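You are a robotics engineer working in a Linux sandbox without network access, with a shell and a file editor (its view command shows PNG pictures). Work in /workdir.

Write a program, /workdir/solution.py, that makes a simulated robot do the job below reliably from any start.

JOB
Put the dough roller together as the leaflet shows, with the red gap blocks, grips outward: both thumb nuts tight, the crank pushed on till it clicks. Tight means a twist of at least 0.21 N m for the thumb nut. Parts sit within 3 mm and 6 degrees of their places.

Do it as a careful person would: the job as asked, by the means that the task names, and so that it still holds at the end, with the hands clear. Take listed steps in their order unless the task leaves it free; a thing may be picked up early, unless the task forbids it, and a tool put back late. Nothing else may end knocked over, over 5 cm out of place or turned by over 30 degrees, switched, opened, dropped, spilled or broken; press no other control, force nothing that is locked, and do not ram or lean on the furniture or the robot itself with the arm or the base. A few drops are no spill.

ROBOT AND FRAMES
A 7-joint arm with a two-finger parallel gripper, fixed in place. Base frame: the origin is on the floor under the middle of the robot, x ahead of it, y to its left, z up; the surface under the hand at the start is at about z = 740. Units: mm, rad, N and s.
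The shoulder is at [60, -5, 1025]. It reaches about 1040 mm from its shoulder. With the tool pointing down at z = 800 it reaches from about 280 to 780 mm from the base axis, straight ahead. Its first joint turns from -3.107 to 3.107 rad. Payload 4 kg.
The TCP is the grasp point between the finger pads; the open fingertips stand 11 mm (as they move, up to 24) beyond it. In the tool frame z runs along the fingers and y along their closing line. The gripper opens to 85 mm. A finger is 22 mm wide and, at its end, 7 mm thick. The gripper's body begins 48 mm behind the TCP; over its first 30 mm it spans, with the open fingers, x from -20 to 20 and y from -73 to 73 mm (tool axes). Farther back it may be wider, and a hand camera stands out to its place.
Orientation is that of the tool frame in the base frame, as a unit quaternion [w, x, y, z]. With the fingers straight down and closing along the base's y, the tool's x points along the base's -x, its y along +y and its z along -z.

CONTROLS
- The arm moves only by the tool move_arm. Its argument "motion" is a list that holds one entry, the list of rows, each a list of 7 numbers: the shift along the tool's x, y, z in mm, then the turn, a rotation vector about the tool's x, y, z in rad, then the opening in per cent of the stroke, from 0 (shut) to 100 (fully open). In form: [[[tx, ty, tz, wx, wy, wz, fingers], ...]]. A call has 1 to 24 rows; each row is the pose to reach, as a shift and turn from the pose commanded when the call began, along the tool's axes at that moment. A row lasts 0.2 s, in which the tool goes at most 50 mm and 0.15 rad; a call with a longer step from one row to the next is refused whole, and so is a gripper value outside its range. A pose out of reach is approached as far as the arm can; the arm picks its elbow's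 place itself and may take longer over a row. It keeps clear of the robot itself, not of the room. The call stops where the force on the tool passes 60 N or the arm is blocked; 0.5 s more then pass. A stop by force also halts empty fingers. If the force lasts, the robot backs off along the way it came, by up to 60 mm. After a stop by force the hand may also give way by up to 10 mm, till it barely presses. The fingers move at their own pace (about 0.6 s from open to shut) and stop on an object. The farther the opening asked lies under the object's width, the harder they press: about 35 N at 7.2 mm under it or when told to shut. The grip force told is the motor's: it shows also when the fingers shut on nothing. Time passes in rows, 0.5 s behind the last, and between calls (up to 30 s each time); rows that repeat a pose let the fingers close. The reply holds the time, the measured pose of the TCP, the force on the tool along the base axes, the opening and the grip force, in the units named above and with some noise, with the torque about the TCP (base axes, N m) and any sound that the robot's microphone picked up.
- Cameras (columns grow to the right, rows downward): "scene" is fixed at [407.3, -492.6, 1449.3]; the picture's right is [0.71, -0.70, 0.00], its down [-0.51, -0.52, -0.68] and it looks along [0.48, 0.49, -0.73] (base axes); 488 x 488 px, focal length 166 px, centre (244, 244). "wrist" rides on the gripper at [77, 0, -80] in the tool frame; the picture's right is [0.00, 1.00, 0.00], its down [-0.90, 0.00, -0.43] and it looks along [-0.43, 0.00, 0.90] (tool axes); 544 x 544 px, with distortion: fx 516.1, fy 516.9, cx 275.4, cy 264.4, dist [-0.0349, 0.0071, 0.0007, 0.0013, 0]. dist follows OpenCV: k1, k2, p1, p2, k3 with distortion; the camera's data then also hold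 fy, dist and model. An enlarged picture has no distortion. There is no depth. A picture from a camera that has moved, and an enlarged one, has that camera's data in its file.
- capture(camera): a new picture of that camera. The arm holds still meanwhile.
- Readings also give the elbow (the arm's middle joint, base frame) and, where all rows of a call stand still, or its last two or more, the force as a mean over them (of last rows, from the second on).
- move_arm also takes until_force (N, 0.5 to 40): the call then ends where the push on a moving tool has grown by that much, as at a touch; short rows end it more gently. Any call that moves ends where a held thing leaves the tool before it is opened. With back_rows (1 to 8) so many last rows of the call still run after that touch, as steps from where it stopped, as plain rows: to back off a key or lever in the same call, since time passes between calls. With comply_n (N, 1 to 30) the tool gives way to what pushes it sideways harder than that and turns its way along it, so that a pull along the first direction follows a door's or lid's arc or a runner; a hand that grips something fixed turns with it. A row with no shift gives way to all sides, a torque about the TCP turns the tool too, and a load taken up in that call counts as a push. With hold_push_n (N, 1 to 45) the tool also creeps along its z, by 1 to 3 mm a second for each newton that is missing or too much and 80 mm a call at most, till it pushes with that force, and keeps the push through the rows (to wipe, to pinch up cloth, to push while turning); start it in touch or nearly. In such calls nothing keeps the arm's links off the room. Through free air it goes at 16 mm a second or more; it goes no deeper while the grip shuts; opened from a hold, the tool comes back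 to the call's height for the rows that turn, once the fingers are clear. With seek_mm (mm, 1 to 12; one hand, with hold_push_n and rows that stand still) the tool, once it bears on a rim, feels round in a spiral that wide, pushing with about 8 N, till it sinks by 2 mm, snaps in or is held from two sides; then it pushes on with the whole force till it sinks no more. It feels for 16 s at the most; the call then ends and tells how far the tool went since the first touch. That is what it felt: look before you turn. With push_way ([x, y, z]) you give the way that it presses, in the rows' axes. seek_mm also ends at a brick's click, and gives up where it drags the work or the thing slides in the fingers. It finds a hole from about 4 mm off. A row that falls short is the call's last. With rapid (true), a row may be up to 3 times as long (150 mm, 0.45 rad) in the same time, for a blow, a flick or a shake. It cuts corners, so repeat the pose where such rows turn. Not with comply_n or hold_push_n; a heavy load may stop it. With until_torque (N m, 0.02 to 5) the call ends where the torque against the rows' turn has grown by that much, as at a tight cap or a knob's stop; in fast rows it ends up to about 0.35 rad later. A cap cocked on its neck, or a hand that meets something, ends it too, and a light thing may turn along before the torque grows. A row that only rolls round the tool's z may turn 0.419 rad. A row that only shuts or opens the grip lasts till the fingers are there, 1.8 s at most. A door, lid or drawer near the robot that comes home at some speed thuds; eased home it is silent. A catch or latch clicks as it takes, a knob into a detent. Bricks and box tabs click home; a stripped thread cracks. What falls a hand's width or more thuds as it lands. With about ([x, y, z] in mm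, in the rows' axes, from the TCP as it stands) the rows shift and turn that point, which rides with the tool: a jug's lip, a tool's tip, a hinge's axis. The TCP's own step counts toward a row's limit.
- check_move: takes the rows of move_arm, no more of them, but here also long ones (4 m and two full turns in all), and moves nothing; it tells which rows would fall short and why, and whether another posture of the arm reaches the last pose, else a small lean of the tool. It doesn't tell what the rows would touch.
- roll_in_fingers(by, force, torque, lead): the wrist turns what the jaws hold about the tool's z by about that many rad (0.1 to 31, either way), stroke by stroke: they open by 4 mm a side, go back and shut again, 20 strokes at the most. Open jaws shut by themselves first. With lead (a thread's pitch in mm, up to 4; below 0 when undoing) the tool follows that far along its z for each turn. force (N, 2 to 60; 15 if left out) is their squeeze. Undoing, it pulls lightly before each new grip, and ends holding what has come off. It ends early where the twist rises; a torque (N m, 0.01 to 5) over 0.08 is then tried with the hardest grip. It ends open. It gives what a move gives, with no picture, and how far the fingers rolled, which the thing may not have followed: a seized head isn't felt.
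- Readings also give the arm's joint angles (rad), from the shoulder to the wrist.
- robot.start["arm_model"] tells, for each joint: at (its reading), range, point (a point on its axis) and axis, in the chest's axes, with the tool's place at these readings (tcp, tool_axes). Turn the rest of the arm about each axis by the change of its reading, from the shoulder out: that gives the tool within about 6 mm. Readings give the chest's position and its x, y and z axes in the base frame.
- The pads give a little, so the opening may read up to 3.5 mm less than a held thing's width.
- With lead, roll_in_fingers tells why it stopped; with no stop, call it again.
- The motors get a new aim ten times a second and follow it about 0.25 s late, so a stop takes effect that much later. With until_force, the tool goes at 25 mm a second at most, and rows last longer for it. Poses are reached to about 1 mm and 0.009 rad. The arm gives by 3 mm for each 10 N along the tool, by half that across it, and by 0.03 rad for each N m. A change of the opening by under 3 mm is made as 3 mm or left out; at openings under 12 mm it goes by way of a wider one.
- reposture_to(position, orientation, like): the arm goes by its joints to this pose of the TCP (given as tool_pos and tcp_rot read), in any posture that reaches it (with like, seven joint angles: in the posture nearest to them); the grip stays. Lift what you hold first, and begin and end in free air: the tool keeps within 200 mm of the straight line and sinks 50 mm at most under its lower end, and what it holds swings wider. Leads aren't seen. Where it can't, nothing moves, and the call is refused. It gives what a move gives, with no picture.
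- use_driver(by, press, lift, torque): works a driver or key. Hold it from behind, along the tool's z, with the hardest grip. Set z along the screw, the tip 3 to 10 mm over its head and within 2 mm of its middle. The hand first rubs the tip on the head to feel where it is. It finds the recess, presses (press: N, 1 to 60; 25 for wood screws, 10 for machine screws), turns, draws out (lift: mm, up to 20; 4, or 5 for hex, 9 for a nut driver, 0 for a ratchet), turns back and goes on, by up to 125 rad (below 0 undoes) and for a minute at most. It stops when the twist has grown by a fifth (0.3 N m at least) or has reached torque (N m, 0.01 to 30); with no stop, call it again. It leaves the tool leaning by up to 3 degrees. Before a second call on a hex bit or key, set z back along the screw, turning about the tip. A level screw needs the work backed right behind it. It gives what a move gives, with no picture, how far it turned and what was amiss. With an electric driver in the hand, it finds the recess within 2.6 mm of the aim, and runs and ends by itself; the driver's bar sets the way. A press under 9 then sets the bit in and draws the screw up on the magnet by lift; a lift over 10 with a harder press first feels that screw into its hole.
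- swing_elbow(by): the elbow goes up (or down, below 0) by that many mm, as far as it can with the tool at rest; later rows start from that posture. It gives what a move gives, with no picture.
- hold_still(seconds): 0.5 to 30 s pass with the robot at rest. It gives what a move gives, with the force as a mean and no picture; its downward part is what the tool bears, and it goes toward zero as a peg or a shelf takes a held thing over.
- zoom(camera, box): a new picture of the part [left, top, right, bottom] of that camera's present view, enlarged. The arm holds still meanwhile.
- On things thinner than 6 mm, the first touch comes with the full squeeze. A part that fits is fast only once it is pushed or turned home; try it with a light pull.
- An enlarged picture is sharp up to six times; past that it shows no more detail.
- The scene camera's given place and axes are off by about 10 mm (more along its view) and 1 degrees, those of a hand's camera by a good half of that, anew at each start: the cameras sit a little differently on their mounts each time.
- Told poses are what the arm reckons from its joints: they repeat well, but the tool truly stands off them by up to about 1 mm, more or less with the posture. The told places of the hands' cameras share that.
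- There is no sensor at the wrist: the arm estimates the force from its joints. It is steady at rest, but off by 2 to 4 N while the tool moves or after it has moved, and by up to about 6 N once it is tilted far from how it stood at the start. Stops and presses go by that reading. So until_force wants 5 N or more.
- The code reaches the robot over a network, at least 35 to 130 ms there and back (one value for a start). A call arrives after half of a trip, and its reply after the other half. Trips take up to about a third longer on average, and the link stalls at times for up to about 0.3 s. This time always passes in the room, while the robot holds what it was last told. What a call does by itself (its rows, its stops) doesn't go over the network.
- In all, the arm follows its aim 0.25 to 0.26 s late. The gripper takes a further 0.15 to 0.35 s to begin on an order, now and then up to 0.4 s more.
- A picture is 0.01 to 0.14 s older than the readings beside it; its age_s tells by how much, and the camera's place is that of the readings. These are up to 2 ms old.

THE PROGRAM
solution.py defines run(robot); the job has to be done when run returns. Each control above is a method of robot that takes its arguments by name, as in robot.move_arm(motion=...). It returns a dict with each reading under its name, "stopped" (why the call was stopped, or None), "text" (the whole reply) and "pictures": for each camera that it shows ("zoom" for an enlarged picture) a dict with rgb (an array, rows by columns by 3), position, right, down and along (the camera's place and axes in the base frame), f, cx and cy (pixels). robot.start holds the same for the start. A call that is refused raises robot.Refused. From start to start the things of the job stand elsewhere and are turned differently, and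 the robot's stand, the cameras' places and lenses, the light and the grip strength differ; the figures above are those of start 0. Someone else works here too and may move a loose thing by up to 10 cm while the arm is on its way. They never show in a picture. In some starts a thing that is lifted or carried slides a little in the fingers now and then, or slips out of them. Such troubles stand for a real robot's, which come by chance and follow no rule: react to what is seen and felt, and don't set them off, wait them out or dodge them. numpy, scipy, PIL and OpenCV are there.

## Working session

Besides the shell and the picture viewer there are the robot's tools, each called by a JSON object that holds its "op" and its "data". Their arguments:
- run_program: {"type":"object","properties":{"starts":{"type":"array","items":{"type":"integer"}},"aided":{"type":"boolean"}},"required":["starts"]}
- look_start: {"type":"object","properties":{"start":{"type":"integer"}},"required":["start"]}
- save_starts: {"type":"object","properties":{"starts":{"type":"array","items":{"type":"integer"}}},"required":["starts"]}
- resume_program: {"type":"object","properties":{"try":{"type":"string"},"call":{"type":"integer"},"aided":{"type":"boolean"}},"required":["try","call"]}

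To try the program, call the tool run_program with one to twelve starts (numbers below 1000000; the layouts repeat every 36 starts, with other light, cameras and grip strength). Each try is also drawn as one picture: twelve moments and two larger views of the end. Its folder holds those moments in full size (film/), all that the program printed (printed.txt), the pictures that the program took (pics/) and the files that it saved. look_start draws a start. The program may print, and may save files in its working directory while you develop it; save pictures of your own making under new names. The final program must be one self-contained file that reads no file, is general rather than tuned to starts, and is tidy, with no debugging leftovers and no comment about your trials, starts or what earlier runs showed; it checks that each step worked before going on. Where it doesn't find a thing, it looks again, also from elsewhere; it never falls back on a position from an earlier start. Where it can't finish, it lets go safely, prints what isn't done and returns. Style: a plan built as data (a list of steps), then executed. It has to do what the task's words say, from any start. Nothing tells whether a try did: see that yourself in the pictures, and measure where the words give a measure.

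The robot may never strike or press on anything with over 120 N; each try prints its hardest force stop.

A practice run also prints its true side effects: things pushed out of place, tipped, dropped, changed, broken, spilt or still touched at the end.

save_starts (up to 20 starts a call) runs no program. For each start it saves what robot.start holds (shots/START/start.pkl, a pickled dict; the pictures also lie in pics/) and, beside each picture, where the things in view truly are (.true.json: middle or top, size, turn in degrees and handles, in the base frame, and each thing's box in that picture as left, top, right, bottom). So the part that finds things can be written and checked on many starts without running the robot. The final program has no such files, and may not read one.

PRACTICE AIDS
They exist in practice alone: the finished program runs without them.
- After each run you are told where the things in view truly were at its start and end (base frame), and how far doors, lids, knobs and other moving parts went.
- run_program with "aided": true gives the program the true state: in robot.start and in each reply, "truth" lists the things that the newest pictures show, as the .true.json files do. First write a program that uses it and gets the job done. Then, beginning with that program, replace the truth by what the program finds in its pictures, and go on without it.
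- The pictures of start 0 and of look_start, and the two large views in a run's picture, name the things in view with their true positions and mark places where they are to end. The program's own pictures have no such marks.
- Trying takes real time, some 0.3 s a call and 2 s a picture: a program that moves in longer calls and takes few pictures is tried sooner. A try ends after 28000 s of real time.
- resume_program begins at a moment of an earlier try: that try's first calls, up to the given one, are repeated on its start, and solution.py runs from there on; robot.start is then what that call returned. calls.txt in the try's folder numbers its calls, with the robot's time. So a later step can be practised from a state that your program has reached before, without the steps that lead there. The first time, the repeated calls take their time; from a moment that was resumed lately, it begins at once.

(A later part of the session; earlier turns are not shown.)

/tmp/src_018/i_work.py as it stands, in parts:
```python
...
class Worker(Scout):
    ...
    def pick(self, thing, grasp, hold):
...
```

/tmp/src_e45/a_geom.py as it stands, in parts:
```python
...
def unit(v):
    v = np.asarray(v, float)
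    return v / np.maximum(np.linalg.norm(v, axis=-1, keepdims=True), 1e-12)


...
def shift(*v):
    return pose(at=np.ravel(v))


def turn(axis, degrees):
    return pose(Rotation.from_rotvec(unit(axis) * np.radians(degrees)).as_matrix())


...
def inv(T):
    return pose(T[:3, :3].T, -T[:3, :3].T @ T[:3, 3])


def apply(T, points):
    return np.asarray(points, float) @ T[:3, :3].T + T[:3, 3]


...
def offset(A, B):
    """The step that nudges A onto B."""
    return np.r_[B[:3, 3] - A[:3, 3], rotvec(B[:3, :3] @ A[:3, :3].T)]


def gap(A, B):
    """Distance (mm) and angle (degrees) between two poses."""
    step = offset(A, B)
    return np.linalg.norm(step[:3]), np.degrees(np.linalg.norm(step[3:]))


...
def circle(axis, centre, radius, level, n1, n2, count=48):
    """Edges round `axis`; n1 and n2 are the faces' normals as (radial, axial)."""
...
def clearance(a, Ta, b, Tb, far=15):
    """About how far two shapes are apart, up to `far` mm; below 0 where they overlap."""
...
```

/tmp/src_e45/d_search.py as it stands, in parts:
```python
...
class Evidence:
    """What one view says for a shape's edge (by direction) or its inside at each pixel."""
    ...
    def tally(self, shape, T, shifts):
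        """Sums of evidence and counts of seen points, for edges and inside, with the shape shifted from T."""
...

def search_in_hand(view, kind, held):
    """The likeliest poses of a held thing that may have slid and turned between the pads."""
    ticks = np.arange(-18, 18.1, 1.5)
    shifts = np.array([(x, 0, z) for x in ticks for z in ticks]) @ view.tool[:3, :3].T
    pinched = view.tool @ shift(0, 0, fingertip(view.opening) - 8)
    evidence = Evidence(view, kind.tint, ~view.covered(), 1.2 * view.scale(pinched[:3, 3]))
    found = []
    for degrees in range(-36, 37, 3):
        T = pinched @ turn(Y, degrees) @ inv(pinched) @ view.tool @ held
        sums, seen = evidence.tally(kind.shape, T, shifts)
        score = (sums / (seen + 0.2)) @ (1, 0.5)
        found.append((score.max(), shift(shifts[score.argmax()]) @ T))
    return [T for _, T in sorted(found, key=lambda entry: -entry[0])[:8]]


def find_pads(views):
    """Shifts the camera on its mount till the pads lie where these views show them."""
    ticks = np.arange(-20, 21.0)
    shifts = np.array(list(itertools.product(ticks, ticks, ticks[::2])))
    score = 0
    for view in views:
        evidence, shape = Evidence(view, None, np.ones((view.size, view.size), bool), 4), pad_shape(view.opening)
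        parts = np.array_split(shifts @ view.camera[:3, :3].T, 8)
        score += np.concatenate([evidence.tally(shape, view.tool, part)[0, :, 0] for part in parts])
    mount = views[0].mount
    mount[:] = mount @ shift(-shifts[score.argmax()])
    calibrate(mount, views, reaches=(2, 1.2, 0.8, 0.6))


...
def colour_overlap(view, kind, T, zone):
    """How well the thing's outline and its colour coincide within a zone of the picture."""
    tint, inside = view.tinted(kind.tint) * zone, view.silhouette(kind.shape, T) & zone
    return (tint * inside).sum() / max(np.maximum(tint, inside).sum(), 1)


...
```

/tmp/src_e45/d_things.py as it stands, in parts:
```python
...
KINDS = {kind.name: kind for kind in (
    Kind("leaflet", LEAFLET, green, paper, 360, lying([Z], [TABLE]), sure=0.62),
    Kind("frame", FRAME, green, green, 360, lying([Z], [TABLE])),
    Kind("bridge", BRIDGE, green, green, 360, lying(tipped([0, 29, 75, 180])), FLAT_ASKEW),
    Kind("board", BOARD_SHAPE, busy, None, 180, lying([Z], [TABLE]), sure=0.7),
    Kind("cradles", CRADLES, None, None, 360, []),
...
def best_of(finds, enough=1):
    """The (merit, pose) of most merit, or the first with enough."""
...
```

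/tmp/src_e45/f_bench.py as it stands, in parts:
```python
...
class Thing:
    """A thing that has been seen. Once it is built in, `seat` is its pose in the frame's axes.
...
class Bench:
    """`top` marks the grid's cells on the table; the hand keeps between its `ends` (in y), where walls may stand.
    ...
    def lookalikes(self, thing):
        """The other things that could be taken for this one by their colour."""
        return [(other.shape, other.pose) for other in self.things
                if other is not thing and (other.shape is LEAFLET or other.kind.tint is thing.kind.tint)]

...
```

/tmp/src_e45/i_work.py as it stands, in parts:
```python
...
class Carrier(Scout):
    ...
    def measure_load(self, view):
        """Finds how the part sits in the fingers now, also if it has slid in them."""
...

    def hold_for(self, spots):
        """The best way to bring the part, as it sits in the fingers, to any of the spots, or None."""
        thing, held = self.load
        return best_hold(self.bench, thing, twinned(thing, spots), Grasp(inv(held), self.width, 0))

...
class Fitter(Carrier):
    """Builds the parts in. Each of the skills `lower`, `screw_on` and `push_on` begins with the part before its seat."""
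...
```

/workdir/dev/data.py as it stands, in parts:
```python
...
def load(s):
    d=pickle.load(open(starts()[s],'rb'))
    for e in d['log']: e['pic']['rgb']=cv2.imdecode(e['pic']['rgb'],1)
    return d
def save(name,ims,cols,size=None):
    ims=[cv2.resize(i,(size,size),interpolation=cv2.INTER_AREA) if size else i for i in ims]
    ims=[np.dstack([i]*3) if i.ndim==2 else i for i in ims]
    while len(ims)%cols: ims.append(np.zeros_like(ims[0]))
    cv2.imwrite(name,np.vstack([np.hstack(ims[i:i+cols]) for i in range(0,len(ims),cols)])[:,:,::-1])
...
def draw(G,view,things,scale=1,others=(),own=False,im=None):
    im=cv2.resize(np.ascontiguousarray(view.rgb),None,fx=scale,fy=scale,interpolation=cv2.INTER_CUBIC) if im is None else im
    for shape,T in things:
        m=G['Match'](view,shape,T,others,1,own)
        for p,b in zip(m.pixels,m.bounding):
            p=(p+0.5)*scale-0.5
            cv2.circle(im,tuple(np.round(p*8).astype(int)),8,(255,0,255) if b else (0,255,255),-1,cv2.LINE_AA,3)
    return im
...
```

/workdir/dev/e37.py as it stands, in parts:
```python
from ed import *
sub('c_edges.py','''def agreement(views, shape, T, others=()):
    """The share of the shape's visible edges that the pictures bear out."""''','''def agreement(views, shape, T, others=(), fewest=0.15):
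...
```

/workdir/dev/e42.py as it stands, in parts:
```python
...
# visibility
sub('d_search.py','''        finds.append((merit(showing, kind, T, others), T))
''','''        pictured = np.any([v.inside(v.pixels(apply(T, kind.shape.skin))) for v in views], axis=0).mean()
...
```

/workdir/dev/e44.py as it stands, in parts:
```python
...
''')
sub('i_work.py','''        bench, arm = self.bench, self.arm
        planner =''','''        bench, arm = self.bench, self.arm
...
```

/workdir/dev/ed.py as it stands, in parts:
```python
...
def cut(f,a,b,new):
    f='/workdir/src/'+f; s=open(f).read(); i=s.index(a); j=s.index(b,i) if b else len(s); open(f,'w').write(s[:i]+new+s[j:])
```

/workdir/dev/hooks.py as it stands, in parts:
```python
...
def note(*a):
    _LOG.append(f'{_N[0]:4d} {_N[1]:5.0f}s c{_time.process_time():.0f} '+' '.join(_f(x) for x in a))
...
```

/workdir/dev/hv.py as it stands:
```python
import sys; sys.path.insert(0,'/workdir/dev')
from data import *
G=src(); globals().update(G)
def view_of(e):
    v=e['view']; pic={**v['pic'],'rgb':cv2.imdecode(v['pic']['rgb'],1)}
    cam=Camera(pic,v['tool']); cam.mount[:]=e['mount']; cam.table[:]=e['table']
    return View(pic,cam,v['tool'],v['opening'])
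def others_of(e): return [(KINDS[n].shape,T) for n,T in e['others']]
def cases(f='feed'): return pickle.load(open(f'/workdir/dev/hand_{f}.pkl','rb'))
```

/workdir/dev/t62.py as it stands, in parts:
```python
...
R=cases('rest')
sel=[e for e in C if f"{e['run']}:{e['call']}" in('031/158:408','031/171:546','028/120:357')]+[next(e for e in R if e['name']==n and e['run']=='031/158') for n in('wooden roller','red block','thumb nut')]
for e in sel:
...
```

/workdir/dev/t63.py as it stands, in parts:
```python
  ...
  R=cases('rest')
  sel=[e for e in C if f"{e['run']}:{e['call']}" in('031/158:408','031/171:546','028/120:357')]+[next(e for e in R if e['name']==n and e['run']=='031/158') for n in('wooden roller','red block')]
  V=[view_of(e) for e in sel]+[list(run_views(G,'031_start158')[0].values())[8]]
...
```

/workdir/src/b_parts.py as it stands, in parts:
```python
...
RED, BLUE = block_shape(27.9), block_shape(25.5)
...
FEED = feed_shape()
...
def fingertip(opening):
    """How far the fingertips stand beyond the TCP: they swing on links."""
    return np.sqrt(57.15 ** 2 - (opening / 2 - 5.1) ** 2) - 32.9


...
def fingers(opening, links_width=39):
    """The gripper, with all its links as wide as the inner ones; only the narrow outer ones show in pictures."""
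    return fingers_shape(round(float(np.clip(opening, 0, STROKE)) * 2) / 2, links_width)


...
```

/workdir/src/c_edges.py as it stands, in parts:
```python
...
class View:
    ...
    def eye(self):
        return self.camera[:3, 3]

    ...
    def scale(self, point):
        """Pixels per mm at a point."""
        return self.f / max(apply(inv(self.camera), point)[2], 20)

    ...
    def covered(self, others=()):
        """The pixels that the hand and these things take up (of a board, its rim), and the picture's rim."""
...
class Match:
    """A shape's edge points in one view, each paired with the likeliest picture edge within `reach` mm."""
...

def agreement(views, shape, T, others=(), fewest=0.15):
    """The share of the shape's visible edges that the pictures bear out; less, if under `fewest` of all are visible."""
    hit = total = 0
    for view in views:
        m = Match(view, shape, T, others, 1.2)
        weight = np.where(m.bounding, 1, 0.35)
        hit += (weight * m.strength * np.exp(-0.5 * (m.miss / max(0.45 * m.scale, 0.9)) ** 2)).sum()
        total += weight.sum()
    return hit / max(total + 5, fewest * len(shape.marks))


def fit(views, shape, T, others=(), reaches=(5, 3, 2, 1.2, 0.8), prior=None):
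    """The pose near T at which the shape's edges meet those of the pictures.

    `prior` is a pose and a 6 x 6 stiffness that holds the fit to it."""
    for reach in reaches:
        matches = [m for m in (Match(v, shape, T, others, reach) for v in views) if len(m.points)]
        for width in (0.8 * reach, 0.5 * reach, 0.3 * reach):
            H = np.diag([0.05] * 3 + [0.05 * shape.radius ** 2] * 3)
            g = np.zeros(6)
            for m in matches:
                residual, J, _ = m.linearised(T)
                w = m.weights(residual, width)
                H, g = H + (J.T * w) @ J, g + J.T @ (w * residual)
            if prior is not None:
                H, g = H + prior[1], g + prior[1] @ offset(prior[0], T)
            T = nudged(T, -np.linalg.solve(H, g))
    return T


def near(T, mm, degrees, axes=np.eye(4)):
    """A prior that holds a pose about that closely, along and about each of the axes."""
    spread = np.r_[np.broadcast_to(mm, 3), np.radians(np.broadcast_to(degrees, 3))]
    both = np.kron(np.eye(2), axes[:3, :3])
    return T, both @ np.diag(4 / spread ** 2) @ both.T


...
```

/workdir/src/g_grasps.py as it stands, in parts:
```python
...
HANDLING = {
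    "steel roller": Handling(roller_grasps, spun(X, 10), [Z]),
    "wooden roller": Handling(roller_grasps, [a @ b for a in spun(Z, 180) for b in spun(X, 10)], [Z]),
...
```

```bash
cd /workdir/dev && cat > t65.py <<'E'
from hv import *
import time
def tip(e,held):
    s=np.sign(inv(e['before'])[0,3]); p=(s*40,0,0)
    return (apply(inv(e['before'])@held,p)-p)
def hits(v,shape,T,others):
    m=Match(v,shape,T,others,1.2); w=np.where(m.bounding,1,0.35)
    return (w*m.strength*np.exp(-0.5*(m.miss/max(0.45*m.scale,0.9))**2)).sum(), w.sum()
def cands(view,kind,held,angles,keep=3):
    ticks = np.arange(-18, 18.1, 1.0)
    sh=np.array([(x, 0, z) for x in ticks for z in ticks]); shifts = sh @ view.tool[:3, :3].T
    pinched = view.tool @ shift(0, 0, fingertip(view.opening) - 8)
    evidence = Evidence(view, kind.tint, ~view.covered(), 0.8 * view.scale(pinched[:3, 3]))
    out=[]
    for degrees in angles:
        T = pinched @ turn(Y, degrees) @ inv(pinched) @ view.tool @ held
        sums, seen = evidence.tally(kind.shape, T, shifts)
        score = (sums / (seen + 0.2)) @ (1, 0.5)
        for _ in range(keep):
            k=score.argmax(); out.append(shift(shifts[k]) @ T); score[np.linalg.norm(sh-sh[k],axis=1)<4]=-9
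    return out
def firsts(C):
    prev=None
    for e in C:
        first=prev is None or prev['run']!=e['run'] or np.abs(prev['after']-e['before']).max()>1e-6; prev=e
        if first: yield e
if __name__=='__main__':
  for e in firsts(cases()):
    v=view_of(e); o=others_of(e); tool=v.tool
    T=tool@e['before']; K=fit([v],FEED,T,o,(3,2,1.2,0.8,0.6),near(T,(2,3,2),(3,1,3),tool))
    al=[fit([v],FEED,U,o,(2.5,1.5,1,0.6),near(U,(3,3,3),(3,1,3),tool)) for U in cands(v,KINDS['feed table'],e['before'],[0])]
    h=[hits(v,FEED,U,o) for U in al]; k=int(np.argmax([a-0.35*b for a,b in h])); hk=hits(v,FEED,K,o)
    f=lambda U:' '.join(f'{x:4.1f}' for x in tip(e,inv(tool)@U))
    g=h[k][0]-0.35*h[k][1]-hk[0]+0.35*hk[1]
    if g>4 or hk[0]<0.7*hk[1]: print(f"{e['run']:8s}{e['call']:4d} kept {hk[0]:3.0f}/{hk[1]:3.0f} {f(K)} | alt {h[k][0]:3.0f}/{h[k][1]:3.0f} {f(al[k])} | gain {g:.0f}")
E
python t65.py
```

```text
023/90   431 kept  28/ 63  0.0  0.5 -0.1 | alt  35/ 69  0.2  2.4  0.1 | gain 5
023/95   370 kept  52/ 75  0.1  0.4 -0.6 | alt  54/ 76  0.4 -0.1 -1.2 | gain 1
023/96   340 kept  48/ 89 -0.0  1.0 -0.6 | alt  71/ 93 -0.7 -4.0 -5.9 | gain 21
024/130  401 kept  43/ 64  0.3 -0.1 -0.2 | alt  52/ 58  0.4 -1.2  2.7 | gain 11
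024/89   393 kept  52/ 95  0.8  0.2  0.4 | alt  62/ 95  0.5  1.7  3.3 | gain 10
024/92   402 kept  59/118  1.3 -0.4 -0.1 | alt  80/145 -0.1 -17.4  1.3 | gain 12
024/99   385 kept  36/ 62  0.4 -0.6 -0.3 | alt  46/ 60  0.4 -2.6  2.9 | gain 11
028/103  338 kept  42/ 59 -0.0  0.0 -0.3 | alt  52/ 61  0.4 -1.1 12.3 | gain 10
028/114  549 kept  33/ 44  0.1 -0.3 -0.2 | alt  41/ 50  0.0  1.5 15.2 | gain 6
028/115  469 kept  32/ 47  0.0  0.2 -0.0 | alt  43/ 47 -0.0 -0.1 -2.5 | gain 11
028/120  329 kept  48/ 76  0.0 -1.2 -0.9 | alt  56/ 76  0.5 -0.6 -1.7 | gain 8
028/120  357 kept  28/ 52  0.2 -2.2  0.1 | alt  53/ 61 -0.1 -6.0  6.7 | gain 22
028/121  326 kept  37/ 51 -0.0 -0.5 -0.4 | alt  49/ 51  0.0 -0.6 -2.0 | gain 12
028/133  381 kept  40/ 54  0.0  0.1 -0.2 | alt  47/ 54  0.0  1.0 -2.4 | gain 7
030/103  536 kept  35/ 53 -0.2  0.4 -0.2 | alt  54/ 64  0.0 -1.0 13.8 | gain 15
030/110  777 kept  42/ 75 -0.4 -0.8  0.6 | alt  76/ 90 -0.2  0.0  6.7 | gain 28
030/117  464 kept  37/ 63 -0.1 -0.3 -0.6 | alt  38/ 63  0.1  0.3 -1.0 | gain 1
030/118  473 kept  93/111  0.4 -0.1  0.3 | alt 100/113  0.2  1.8  0.5 | gain 7
031/172  396 kept  71/110  0.9 -0.5 -0.4 | alt  76/112 -0.0 -11.1  1.2 | gain 4
031/174  431 kept  60/ 95 -0.1  0.8  0.7 | alt  59/ 96 -0.3 -0.6 -3.0 | gain -2
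031/174  479 kept  86/123 -0.4  0.4  0.0 | alt  98/123 -0.6  2.0  0.9 | gain 11
031/174  619 kept  33/ 41  0.1 -0.5  0.2 | alt  50/ 61  0.3  6.4 16.3 | gain 10
031/174  942 kept  46/ 75 -0.2  0.5 -0.6 | alt  65/ 75  0.0 -1.1 -3.8 | gain 19
031/176  604 kept  56/ 94  0.4 -0.3  1.1 | alt  63/ 94  0.3  1.7  1.2 | gain 7
```

```bash
cd /workdir/dev && cat > t66.py <<'E'
from t65 import *
ims=[]
for e in cases():
  if f"{e['run']}:{e['call']}" in sys.argv[1:]:
    v=view_of(e); o=others_of(e); tool=v.tool
    T=tool@e['before']; K=fit([v],FEED,T,o,(3,2,1.2,0.8,0.6),near(T,(2,3,2),(3,1,3),tool))
    al=[fit([v],FEED,U,o,(2.5,1.5,1,0.6),near(U,(3,3,3),(3,1,3),tool)) for U in cands(v,KINDS['feed table'],e['before'],[0])]
    h=[hits(v,FEED,U,o) for U in al]; k=int(np.argmax([a-0.35*b for a,b in h]))
    for U in (K,al[k]):
        im=cv2.resize(np.ascontiguousarray(v.rgb),None,fx=1.5,fy=1.5,interpolation=cv2.INTER_CUBIC)
        m=Match(v,FEED,U,o,1.2); hit=m.strength*np.exp(-0.5*(m.miss/max(0.45*m.scale,0.9))**2)
        for p,x in zip(m.pixels,hit): cv2.circle(im,tuple(np.round(((p+0.5)*1.5-0.5)*8).astype(int)),12,(255,0,255) if x>0.5 else (255,0,0),-1,cv2.LINE_AA,3)
        ims.append(im[270:770,:])
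save('/tmp/m1.png',ims,2)
E
python t66.py 028/103:338 030/103:536 028/121:326
```

```text
(no output)
```

View /tmp/m1.png

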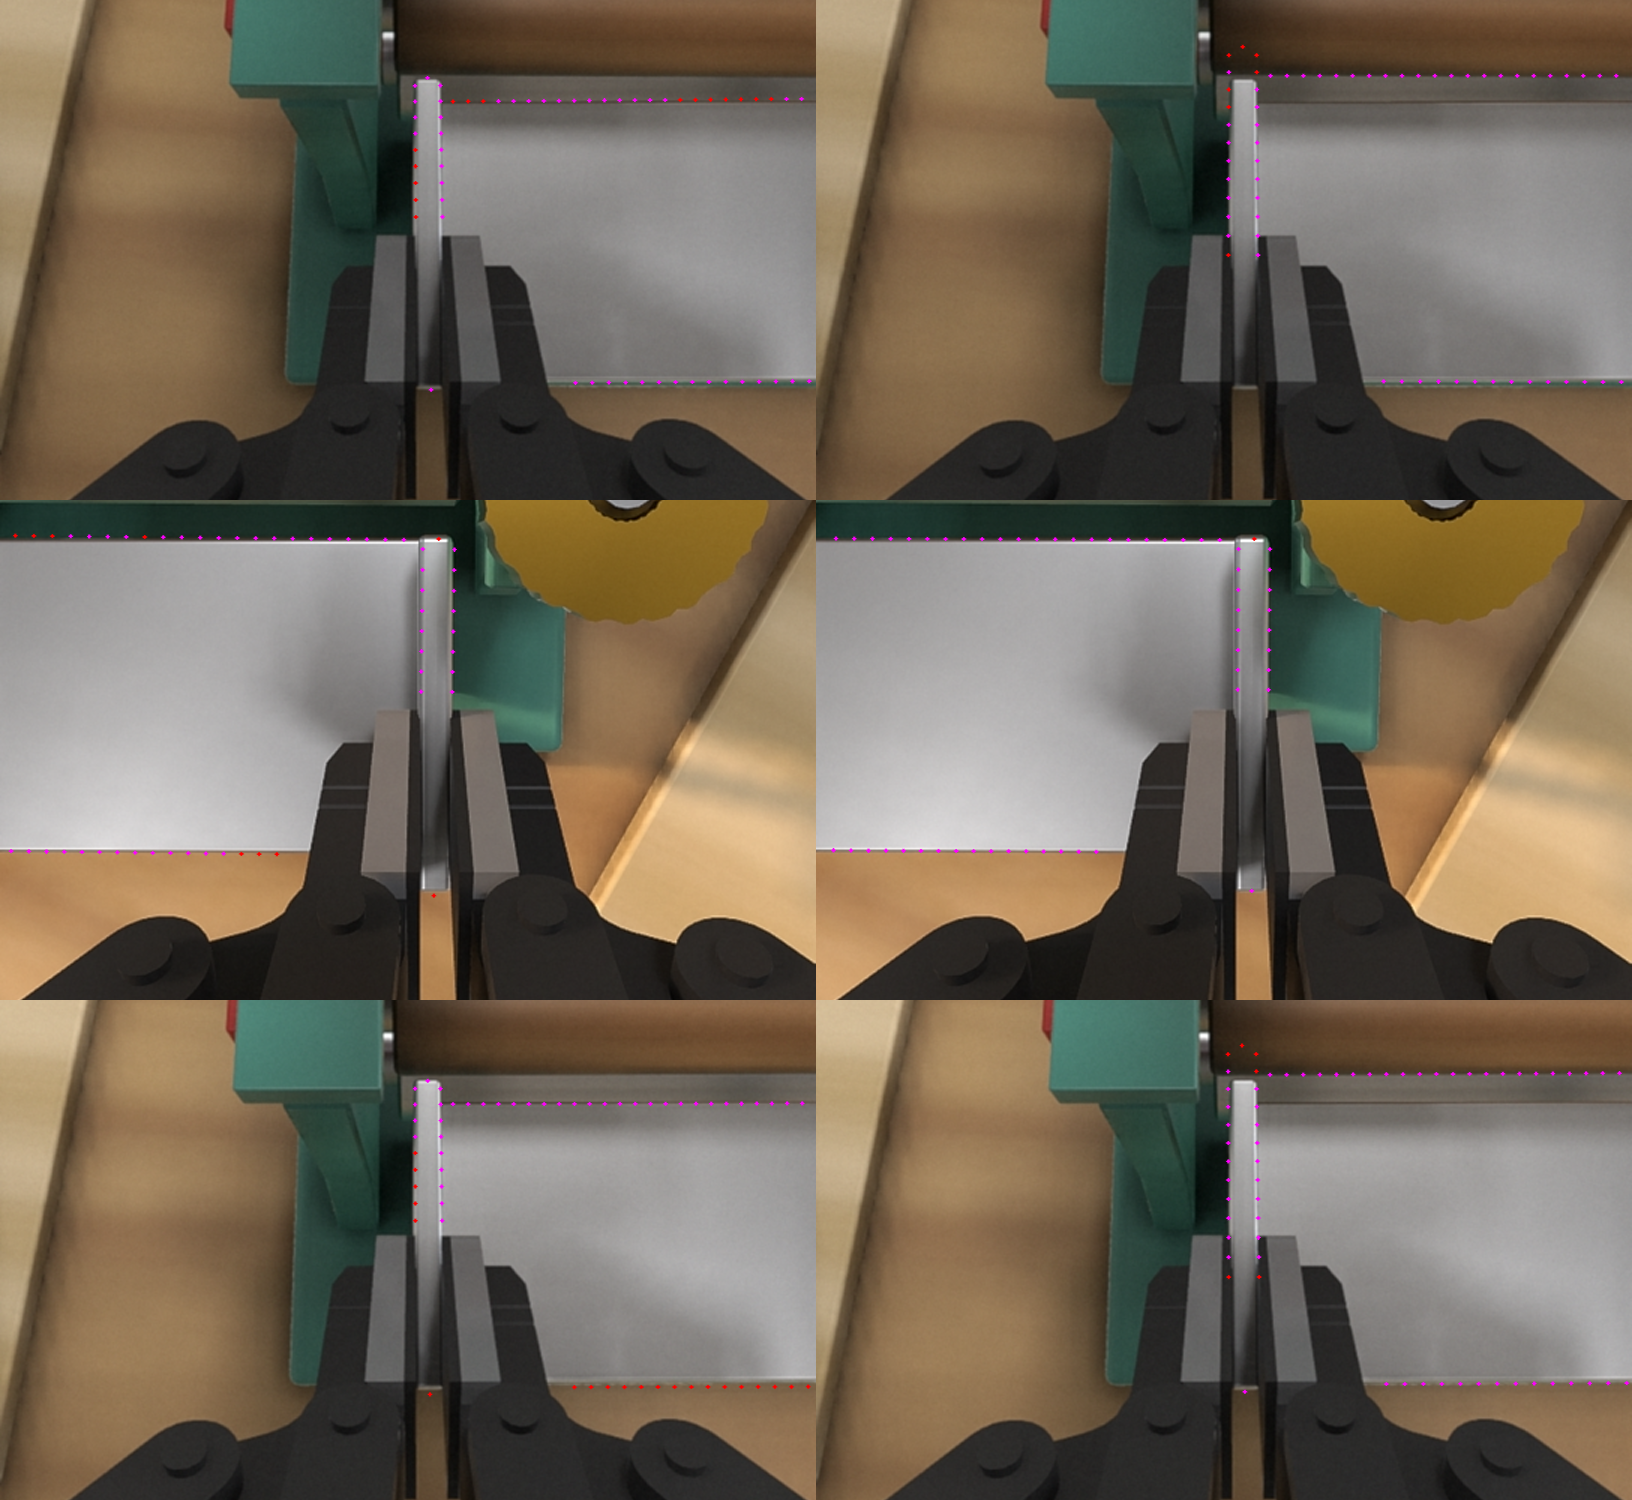

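```bash
cd /workdir/dev && cat > t67.py <<'E'
# gathers candidates (natural + synthetic slides) with features, for tuning the choice
from t65 import *
rng=np.random.default_rng(1)
def feats(v,shape,T,o,held):
    m=Match(v,shape,T,o,1.6); w=np.where(m.bounding,1,0.35)
    hs=[(w*m.strength*np.exp(-0.5*(m.miss/max(t*m.scale,0.9))**2)).sum() for t in (0.45,0.7,1.0)]
    pinch=v.tool@shift(0,0,fingertip(v.opening)-8)
    d=offset(np.eye(4),inv(pinch)@T@inv(v.tool@held)@pinch)
    return dict(T=T,hit=hs,tot=w.sum(),d=np.hypot(d[0],d[2]),th=np.degrees(d[4]),room=clearance(fingers(v.opening+4),v.tool,shape,T))
def gather(e,v,o,held):
    tool=v.tool; T=tool@held
    K=fit([v],FEED,T,o,(3,2,1.2,0.8),near(T,(2,3,2),(3,1.5,3),tool))
    al=cands(v,KINDS['feed table'],held,[0],4)+cands(v,KINDS['feed table'],held,[a for a in range(-24,25,4) if a],1)
    al=[fit([v],FEED,U,o,(2.5,1.5,1,0.8),near(U,(3,3,3),(3,2,3),tool)) for U in al]
    return [feats(v,FEED,U,o,held) for U in [K]+al]
if __name__=='__main__':
  out=[]; part=int(sys.argv[1])
  for n,e in enumerate(firsts(cases())):
    if n%2!=part: continue
    v=view_of(e); o=others_of(e); R=[(e['before'],gather(e,v,o,e['before']))]
    p=shift(0,0,fingertip(v.opening)-8)
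    for k in range(3):
        up=inv(e['before'])[:3,:3].T@Z; side=np.cross(Y,up)
        s=-up*rng.uniform(0,6)+side*rng.uniform(-9,9)
        held=inv(shift(s)@p@turn(Y,rng.normal(0,2) if k<2 else rng.uniform(-12,12))@inv(p))@e['before']
        R.append((held,gather(e,v,o,held)))
    out.append(dict(run=e['run'],call=e['call'],before=e['before'],tool=v.tool,R=R))
  pickle.dump(out,open(f'/tmp/cand{part}.pkl','wb'))
E
time (python t67.py 0 & python t67.py 1; wait)
cat > t68.py <<'E'
from t65 import *
D=pickle.load(open('/tmp/cand0.pkl','rb'))+pickle.load(open('/tmp/cand1.pkl','rb'))
SL={'023/96:340','024/89:393','024/92:402','028/120:329','028/120:357','030/110:777','031/172:396','031/174:431','031/174:942','031/176:604','031/176:543','023/90:431','031/174:479'}
def choose(F,t,K,a,b,c):
    sc=[f['hit'][t]/(f['tot']+K)-a*np.log1p((f['th']/3)**2)-b*np.log1p((f['d']/2)**2)-(c if i else 0)-(f['room']<-1 and i>0) for i,f in enumerate(F)]
    return int(np.argmax(sc)),sc
def err(e,f): return tip(e,inv(e['tool'])@f['T'])
if __name__=='__main__':
  res=[]
  for t,K,a,b,c in itertools.product((0,1,2),(5,25,60),(0.01,0.025,0.05),(0,0.01,0.025),(0,0.04)):
    nat=[];syn=[];rot=[]
    for e in D:
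        if f"{e['run']}:{e['call']}" in SL: continue
        for k,(held,F) in enumerate(e['R']):
            x=abs(err(e,F[choose(F,t,K,a,b,c)[0]])[1]); (nat if k==0 else syn if k<3 else rot).append(x)
    nat,syn,rot=map(np.array,(nat,syn,rot))
    res.append(((nat>3).mean()*3+(syn>4).mean()+0.3*(rot>4).mean(),t,K,a,b,c,(nat>3).sum(),len(nat),(syn>4).mean(),(syn>9).mean(),(rot>4).mean(),(rot>9).mean()))
  for r in sorted(res)[:14]: print(np.round(r,3).tolist())
E
python t68.py
```

```text
[0.254, 2.0, 5.0, 0.05, 0.01, 0.0, 0.0, 61.0, 0.131, 0.016, 0.41, 0.262]
[0.257, 2.0, 5.0, 0.05, 0.025, 0.0, 0.0, 61.0, 0.139, 0.008, 0.393, 0.213]
[0.259, 2.0, 5.0, 0.025, 0.025, 0.0, 0.0, 61.0, 0.156, 0.016, 0.344, 0.197]
[0.267, 1.0, 5.0, 0.05, 0.025, 0.0, 0.0, 61.0, 0.139, 0.008, 0.426, 0.246]
[0.267, 2.0, 5.0, 0.05, 0.0, 0.0, 0.0, 61.0, 0.139, 0.016, 0.426, 0.262]
[0.277, 1.0, 5.0, 0.05, 0.01, 0.04, 0.0, 61.0, 0.139, 0.008, 0.459, 0.262]
[0.28, 2.0, 5.0, 0.01, 0.01, 0.04, 0.0, 61.0, 0.172, 0.033, 0.361, 0.131]
[0.285, 2.0, 5.0, 0.05, 0.0, 0.04, 0.0, 61.0, 0.148, 0.016, 0.459, 0.279]
[0.289, 2.0, 5.0, 0.05, 0.01, 0.04, 0.0, 61.0, 0.156, 0.008, 0.443, 0.279]
[0.292, 2.0, 5.0, 0.025, 0.025, 0.04, 0.0, 61.0, 0.189, 0.016, 0.344, 0.197]
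[0.293, 1.0, 5.0, 0.05, 0.025, 0.04, 0.0, 61.0, 0.156, 0.008, 0.459, 0.279]
[0.298, 1.0, 5.0, 0.025, 0.01, 0.04, 0.0, 61.0, 0.156, 0.025, 0.475, 0.279]
[0.3, 1.0, 5.0, 0.05, 0.0, 0.04, 0.0, 61.0, 0.148, 0.016, 0.508, 0.311]
[0.302, 0.0, 25.0, 0.05, 0.01, 0.04, 0.0, 61.0, 0.164, 0.016, 0.459, 0.262]
real	0m59.728s
user	1m55.350s
sys	0m3.155s
```

```bash
cd /workdir/dev && cat > t69.py <<'E'
# all parts: candidates with features under the new scheme, and the old scheme's answer
from t65 import *
rng=np.random.default_rng(1)
def cands2(view,kind,held):
    ticks = np.arange(-16, 16.1, 1.2)
    sh=np.array([(x, 0, z) for x in ticks for z in ticks]); shifts = sh @ view.tool[:3, :3].T
    pinched = view.tool @ shift(0, 0, fingertip(view.opening) - 8)
    evidence = Evidence(view, kind.tint, ~view.covered(), 1.0 * view.scale(pinched[:3, 3]))
    out=[]
    for degrees in range(-28,29,4):
        T = pinched @ turn(Y, degrees) @ inv(pinched) @ view.tool @ held
        sums, seen = evidence.tally(kind.shape, T, shifts)
        score = (sums / (seen + 0.2)) @ (1, 0.5)
        for _ in range(1 if degrees else 4):
            k=score.argmax(); out.append(shift(shifts[k]) @ T); score[np.linalg.norm(sh-sh[k],axis=1)<4]=-9
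    return out
def feats(v,kind,T,o,held,zone):
    shape=kind.shape
    m=Match(v,shape,T,o,1.6); w=np.where(m.bounding,1,0.35)
    hs=[(w*m.strength*np.exp(-0.5*(m.miss/max(t*m.scale,0.9))**2)).sum() for t in (0.45,0.7,1.0)]
    pinch=v.tool@shift(0,0,fingertip(v.opening)-8)
    d=offset(np.eye(4),inv(pinch)@T@inv(v.tool@held)@pinch)
    return dict(T=T,hit=hs,tot=w.sum(),d=np.hypot(d[0],d[2]),th=np.degrees(d[4]),room=clearance(fingers(v.opening+4),v.tool,shape,T),
       mx=np.linalg.norm(apply(T,shape.corners)-apply(v.tool@held,shape.corners),axis=1).max(),col=(colour_overlap(v,kind,T,zone)-0.8)/2 if shape is RED else 0)
def old(v,kind,o,held,zone):
    shape=kind.shape; tool=v.tool
    def settled(T, reaches):
        T = fit([v], shape, T, o, reaches, near(T, (3, 1, 3), (3, 6, 2), tool))
        colour = colour_overlap(v, kind, T, zone) if shape is RED else 0.8
        return agreement([v], shape, T, o, 0) + (colour - 0.8) / 2, T
    kept = settled(tool @ held, (4, 2.5, 1.5, 1, 0.6))
    slid = best_of(settled(T, (2.5, 1.5, 1, 0.6)) for T in search_in_hand(v, kind, held))
    score, T = slid if slid[0] > kept[0] + 0.08 else kept
    return T if score>0.35 else tool@held
def gather(kind,v,o,held,zone):
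    tool=v.tool; shape=kind.shape
    al=[fit([v],shape,U,o,(3,2,1.2,0.8),near(U,(2.5,2,2.5),(3,130/shape.radius,3),tool)) for U in [tool@held]+cands2(v,kind,held)]
    return held,[feats(v,kind,U,o,held,zone) for U in al],old(v,kind,o,held,zone)
if __name__=='__main__':
  out=[]; part=int(sys.argv[1]); cnt={}
  for n,e in enumerate(list(firsts(cases()))+list(firsts(cases('rest')))):
    if n%2!=part: continue
    kind=KINDS[e['name']]; cnt[e['name']]=cnt.get(e['name'],0)+1
    if cnt[e['name']]>{'feed table':99,'red block':60,'thumb nut':30}.get(e['name'],16): continue
    v=view_of(e); o=others_of(e)
    zone=~v.covered([(KINDS[n].shape,T) for n,T in e['others'] if n=='leaflet' or KINDS[n].tint is kind.tint])
    R=[gather(kind,v,o,e['before'],zone)]
    p=shift(0,0,fingertip(v.opening)-8)
    for k in range(2):
        down=v.tool[:3,:3].T@-Z; down=unit(down*(1,0,1)); side=np.cross(Y,down)
        s=down*rng.uniform(0,6)+side*rng.uniform(-6,6)
        held=inv(shift(s)@p@turn(Y,rng.normal(0,1.5) if k<1 else rng.uniform(-12,12))@inv(p))@e['before']
        R.append(gather(kind,v,o,held,zone))
    out.append(dict(run=e['run'],call=e['call'],name=e['name'],before=e['before'],tool=v.tool,R=R))
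  pickle.dump(out,open(f'/tmp/cand{part}.pkl','wb'))
E
time (python t69.py 0 & python t69.py 1; wait)
cat > t70.py <<'E'
from t65 import *
from t68 import SL
D=pickle.load(open('/tmp/cand0.pkl','rb'))+pickle.load(open('/tmp/cand1.pkl','rb'))
def choose(F,t,a,b,m,c):
    sc=[f['hit'][t]/(f['tot']+5)+f['col']-a*np.log1p((f['th']/3)**2)-b*np.log1p((f['d']/2)**2)-m*np.log1p((f['mx']/2)**2)-(c if i else 0)-(f['room']<-1 and i>0) for i,f in enumerate(F)]
    return F[int(np.argmax(sc))]['T']
def err(e,T):
    # sideways (level) error of the part's key points
    pts={'feed table':[(40,0,0),(-40,0,0)],'red block':[(-6,0,0),(-6,0,14)],'thumb nut':[(0,0,0)],'crank':[(-22,0,0)],'bridge':[(75,0,0),(-75,0,0)]}.get(e['name'],[(75,0,0),(-75,0,0)])
    d=apply(T,pts)-apply(e['tool']@e['before'],pts)
    return np.linalg.norm(d if e['name']=='crank' else d[:,:2],axis=1).max()
def report(pick):
    out=[]
    for n in ('feed table','red block','thumb nut','steel roller','wooden roller','bridge','crank'):
        E=np.array([[err(e,pick(r)) for r in e['R']] for e in D if e['name']==n and f"{e['run']}:{e['call']}" not in SL]); lim=4 if n=='feed table' else 2.5
        out.append(f"{n[:4]} "+'/'.join(f'{x:2d}' for x in (E>lim).sum(0))+f'({len(E)})')
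    return ' '.join(out)
if __name__=='__main__':
  print('old'.ljust(28),report(lambda r:r[2]))
  for p in [(t,*q) for t in (0,1,2) for q in ((0.04,0.02,0,0),(0.02,0.02,0,0),(0,0,0.025,0),(0,0,0.04,0),(0.015,0,0.02,0))]:
    print(str(p).ljust(28),report(lambda r:choose(r[1],*p)))
E
sed -i 's/^D=pickle.*/D=[] if __name__!="__main__" else pickle.load(open("\/tmp\/cand0.pkl","rb"))/' t68.py; python t70.py
```

```text
old                          feed  6/25/27(61) red   9/33/42(120) thum  0/ 7/ 7(60) stee  0/ 0/ 1(32) wood  1/ 1/ 4(32) brid  0/ 0/ 2(32) cran  0/ 4/ 8(32)
(0, 0.04, 0.02, 0, 0)        feed  1/ 6/30(61) red  22/28/54(120) thum  2/ 1/ 6(60) stee  0/ 2/ 3(32) wood  0/ 2/ 3(32) brid  0/ 0/ 0(32) cran  0/ 3/ 8(32)
(0, 0.02, 0.02, 0, 0)        feed  5/ 9/26(61) red  23/29/44(120) thum  2/ 3/ 7(60) stee  0/ 2/ 3(32) wood  0/ 2/ 4(32) brid  0/ 0/ 0(32) cran  0/ 4/ 7(32)
(0, 0, 0, 0.025, 0)          feed  1/ 9/25(61) red  22/29/41(120) thum  4/ 5/ 7(60) stee  0/ 2/ 3(32) wood  0/ 2/ 4(32) brid  0/ 0/ 1(32) cran  0/ 4/ 6(32)
(0, 0, 0, 0.04, 0)           feed  0/ 7/29(61) red  18/26/40(120) thum  2/ 4/ 6(60) stee  0/ 2/ 3(32) wood  0/ 1/ 3(32) brid  0/ 0/ 1(32) cran  0/ 4/ 6(32)
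(0, 0.015, 0, 0.02, 0)       feed  1/ 9/29(61) red  23/29/47(120) thum  2/ 2/ 7(60) stee  0/ 2/ 3(32) wood  0/ 2/ 4(32) brid  0/ 0/ 1(32) cran  0/ 3/ 7(32)
(1, 0.04, 0.02, 0, 0)        feed  0/ 5/29(61) red  20/27/52(120) thum  2/ 0/ 7(60) stee  0/ 2/ 3(32) wood  0/ 1/ 3(32) brid  0/ 0/ 0(32) cran  0/ 3/ 7(32)
(1, 0.02, 0.02, 0, 0)        feed  1/ 6/24(61) red  20/29/41(120) thum  2/ 1/ 5(60) stee  0/ 1/ 3(32) wood  0/ 1/ 3(32) brid  0/ 0/ 0(32) cran  0/ 4/ 6(32)
(1, 0, 0, 0.025, 0)          feed  0/ 7/25(61) red  18/30/35(120) thum  2/ 3/ 6(60) stee  0/ 2/ 3(32) wood  0/ 1/ 3(32) brid  0/ 0/ 0(32) cran  0/ 4/ 6(32)
(1, 0, 0, 0.04, 0)           feed  0/ 6/26(61) red   9/24/40(120) thum  1/ 0/ 7(60) stee  0/ 2/ 3(32) wood  0/ 1/ 3(32) brid  0/ 0/ 0(32) cran  0/ 3/ 6(32)
(1, 0.015, 0, 0.02, 0)       feed  0/ 6/27(61) red  20/30/45(120) thum  2/ 1/ 5(60) stee  0/ 2/ 3(32) wood  0/ 1/ 3(32) brid  0/ 0/ 0(32) cran  0/ 3/ 7(32)
(2, 0.04, 0.02, 0, 0)        feed  0/ 4/27(61) red  12/22/50(120) thum  2/ 1/16(60) stee  0/ 1/ 3(32) wood  0/ 1/ 3(32) brid  0/ 0/ 0(32) cran  0/ 3/ 7(32)
(2, 0.02, 0.02, 0, 0)        feed  0/ 6/24(61) red  14/26/44(120) thum  1/ 0/ 7(60) stee  0/ 1/ 3(32) wood  0/ 1/ 3(32) brid  0/ 0/ 0(32) cran  0/ 3/ 6(32)
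(2, 0, 0, 0.025, 0)          feed  0/ 6/26(61) red  12/26/39(120) thum  1/ 0/ 5(60) stee  0/ 2/ 3(32) wood  0/ 1/ 3(32) brid  0/ 0/ 0(32) cran  0/ 3/ 6(32)
(2, 0, 0, 0.04, 0)           feed  0/ 5/26(61) red   7/23/39(120) thum  0/ 1/ 6(60) stee  0/ 1/ 3(32) wood  0/ 1/ 3(32) brid  0/ 0/ 1(32) cran  0/ 3/ 6(32)
(2, 0.015, 0, 0.02, 0)       feed  0/ 5/26(61) red  14/27/44(120) thum  1/ 0/ 7(60) stee  0/ 1/ 3(32) wood  0/ 1/ 3(32) brid  0/ 0/ 0(32) cran  0/ 3/ 7(32)
real	4m52.714s
user	9m23.193s
sys	0m15.558s
```

```bash
cd /workdir/dev && python - <<'E'
from ed import *
cut('c_edges.py','def agreement(','def fit(','''def agreement(views, shape, T, others=(), fewest=0.15, tolerance=0.45):
    """The share of the shape's visible edges that the pictures bear out; less, if under `fewest` of all are visible."""
    hit = total = 0
    for view in views:
        m = Match(view, shape, T, others, tolerance + 0.75)
        weight = np.where(m.bounding, 1, 0.35)
        hit += (weight * m.strength * np.exp(-0.5 * (m.miss / max(tolerance * m.scale, 0.9)) ** 2)).sum()
        total += weight.sum()
    return hit / max(total + 5, fewest * len(shape.marks))


''')
cut('d_search.py','def search_in_hand(','def find_pads(','''def search_in_hand(view, kind, held):
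    """Likely poses of a held thing that may have slid between the pads: some with no turn, and one for each turn."""
    ticks = np.arange(-16, 16.1, 1.2)
    shifts = np.array([(x, 0, z) for x in ticks for z in ticks]) @ view.tool[:3, :3].T
    pinched = view.tool @ shift(0, 0, fingertip(view.opening) - 8)
    evidence = Evidence(view, kind.tint, ~view.covered(), view.scale(pinched[:3, 3]))
    for degrees in range(-28, 29, 4):
        T = pinched @ turn(Y, degrees) @ inv(pinched) @ view.tool @ held
        sums, seen = evidence.tally(kind.shape, T, shifts)
        score = (sums / (seen + 0.2)) @ (1, 0.5)
        for _ in range(1 if degrees else 4):
            best = shifts[score.argmax()]
            score[np.linalg.norm(shifts - best, axis=1) < 4] = -np.inf
            yield shift(best) @ T


''')
cut('i_work.py','        def settled(T, reaches):','    def hold_for(','''        def rated(T):
            colour = colour_overlap(view, thing.kind, T, zone) if shape is RED else 0.8
            slide = np.linalg.norm(apply(T, shape.corners) - apply(tool @ held, shape.corners), axis=1).max()
            return agreement([view], shape, T, others, 0, 1) + (colour - 0.8) / 2 - 0.04 * np.log1p((slide / 2) ** 2), T

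        zone = ~view.covered(self.bench.lookalikes(thing))
        kept, *slid = (fit([view], shape, T, others, (3, 2, 1.2, 0.8), near(T, (2.5, 2, 2.5), (3, 130 / shape.radius, 3), tool))
                       for T in [tool @ held, *search_in_hand(view, thing.kind, held)])
        score, T = best_of(map(rated, [kept, *(T for T in slid if clearance(fingers(view.opening + 4), tool, shape, T) > -1)]))
        note("in hand", rated(kept)[0], offset(held, inv(tool) @ kept), "or", score, *(["SLID", offset(held, inv(tool) @ T)] if T is not None and gap(T, kept)[0] + gap(T, kept)[1] > 2 else []))  # dev
        if score > 0.35:
            self.load, thing.pose = (thing, inv(tool) @ T), T

''')
E
cat > t71.py <<'E'
from hv import *
from t68 import SL
G['note']=lambda *a:LOG.append(a)
ims=[]
want=set(sys.argv[2:]) or SL
for e in cases(sys.argv[1]):
  if f"{e['run']}:{e['call']}" in want:
    v=view_of(e); LOG=[]
    b=Bench([0,0,3000]); b.things=[Thing(KINDS[n],T) for n,T in e['others']]; th=Thing(KINDS[e['name']],v.tool@e['before']); b.things.append(th)
    w=Fitter.__new__(Fitter); w.bench=b; w.load=(th,e['before']); w.width=v.opening; w.arm=type('A',(),dict(tool=v.tool,opening=v.opening))
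    w.measure_load(v); o=offset(e['before'],w.load[1]); print(e['run'],e['call'],round(LOG[0][1],2),round(LOG[0][4],2),np.round(o[:3],1),np.round(np.degrees(o[3:]),1))
    im=draw(G,v,[(th.shape,v.tool@w.load[1])],1); cv2.putText(im,f"{e['run']}:{e['call']}",(3,14),0,0.5,(255,0,255),1); ims.append(im)
save('/tmp/m1.png',ims[:12],4,400)
E
python t71.py feed 023/96:340 024/89:393 024/92:402 028/120:357 030/110:777 031/172:396 031/174:431 031/174:942 031/176:485 031/176:543 023/90:431 023/90:435
```

```text
023/90 431 0.55 0.64 [-2.9  0.3  2.4] [-0.  -4.2  1.6]
023/90 435 0.75 0.75 [ 0.2 -0.1 -0. ] [-0.2 -0.1 -0. ]
023/96 340 0.7 0.79 [3.4 0.5 0.4] [-0.5  1.   0.5]
024/89 393 0.77 0.79 [-4.6 -0.3  2.5] [-0.  -3.  -0.6]
024/92 402 0.66 0.75 [-0.4  1.1  4.3] [ 0.  -2.5  0.4]
028/120 357 0.59 0.77 [ 0.7 -0.   5.7] [0.  0.1 0. ]
030/110 777 0.59 0.76 [ 0.4 -0.1  5.9] [-0.   0.1  0.1]
031/172 396 0.7 0.7 [0.2 0.9 0.7] [ 0.2 -0.2  0.2]
031/174 431 0.68 0.7 [-10.1   0.8   9.9] [ 0.8 -7.  -0.2]
031/174 942 0.76 0.8 [-3.3 -0.1 -1.6] [-0.  -3.7  0.1]
031/176 485 0.85 0.85 [0.3 2.  0.4] [ 0.2 -0.1  0.2]
031/176 543 0.87 0.87 [0.1 2.1 0.7] [ 0.  -0.1  0.6]
```

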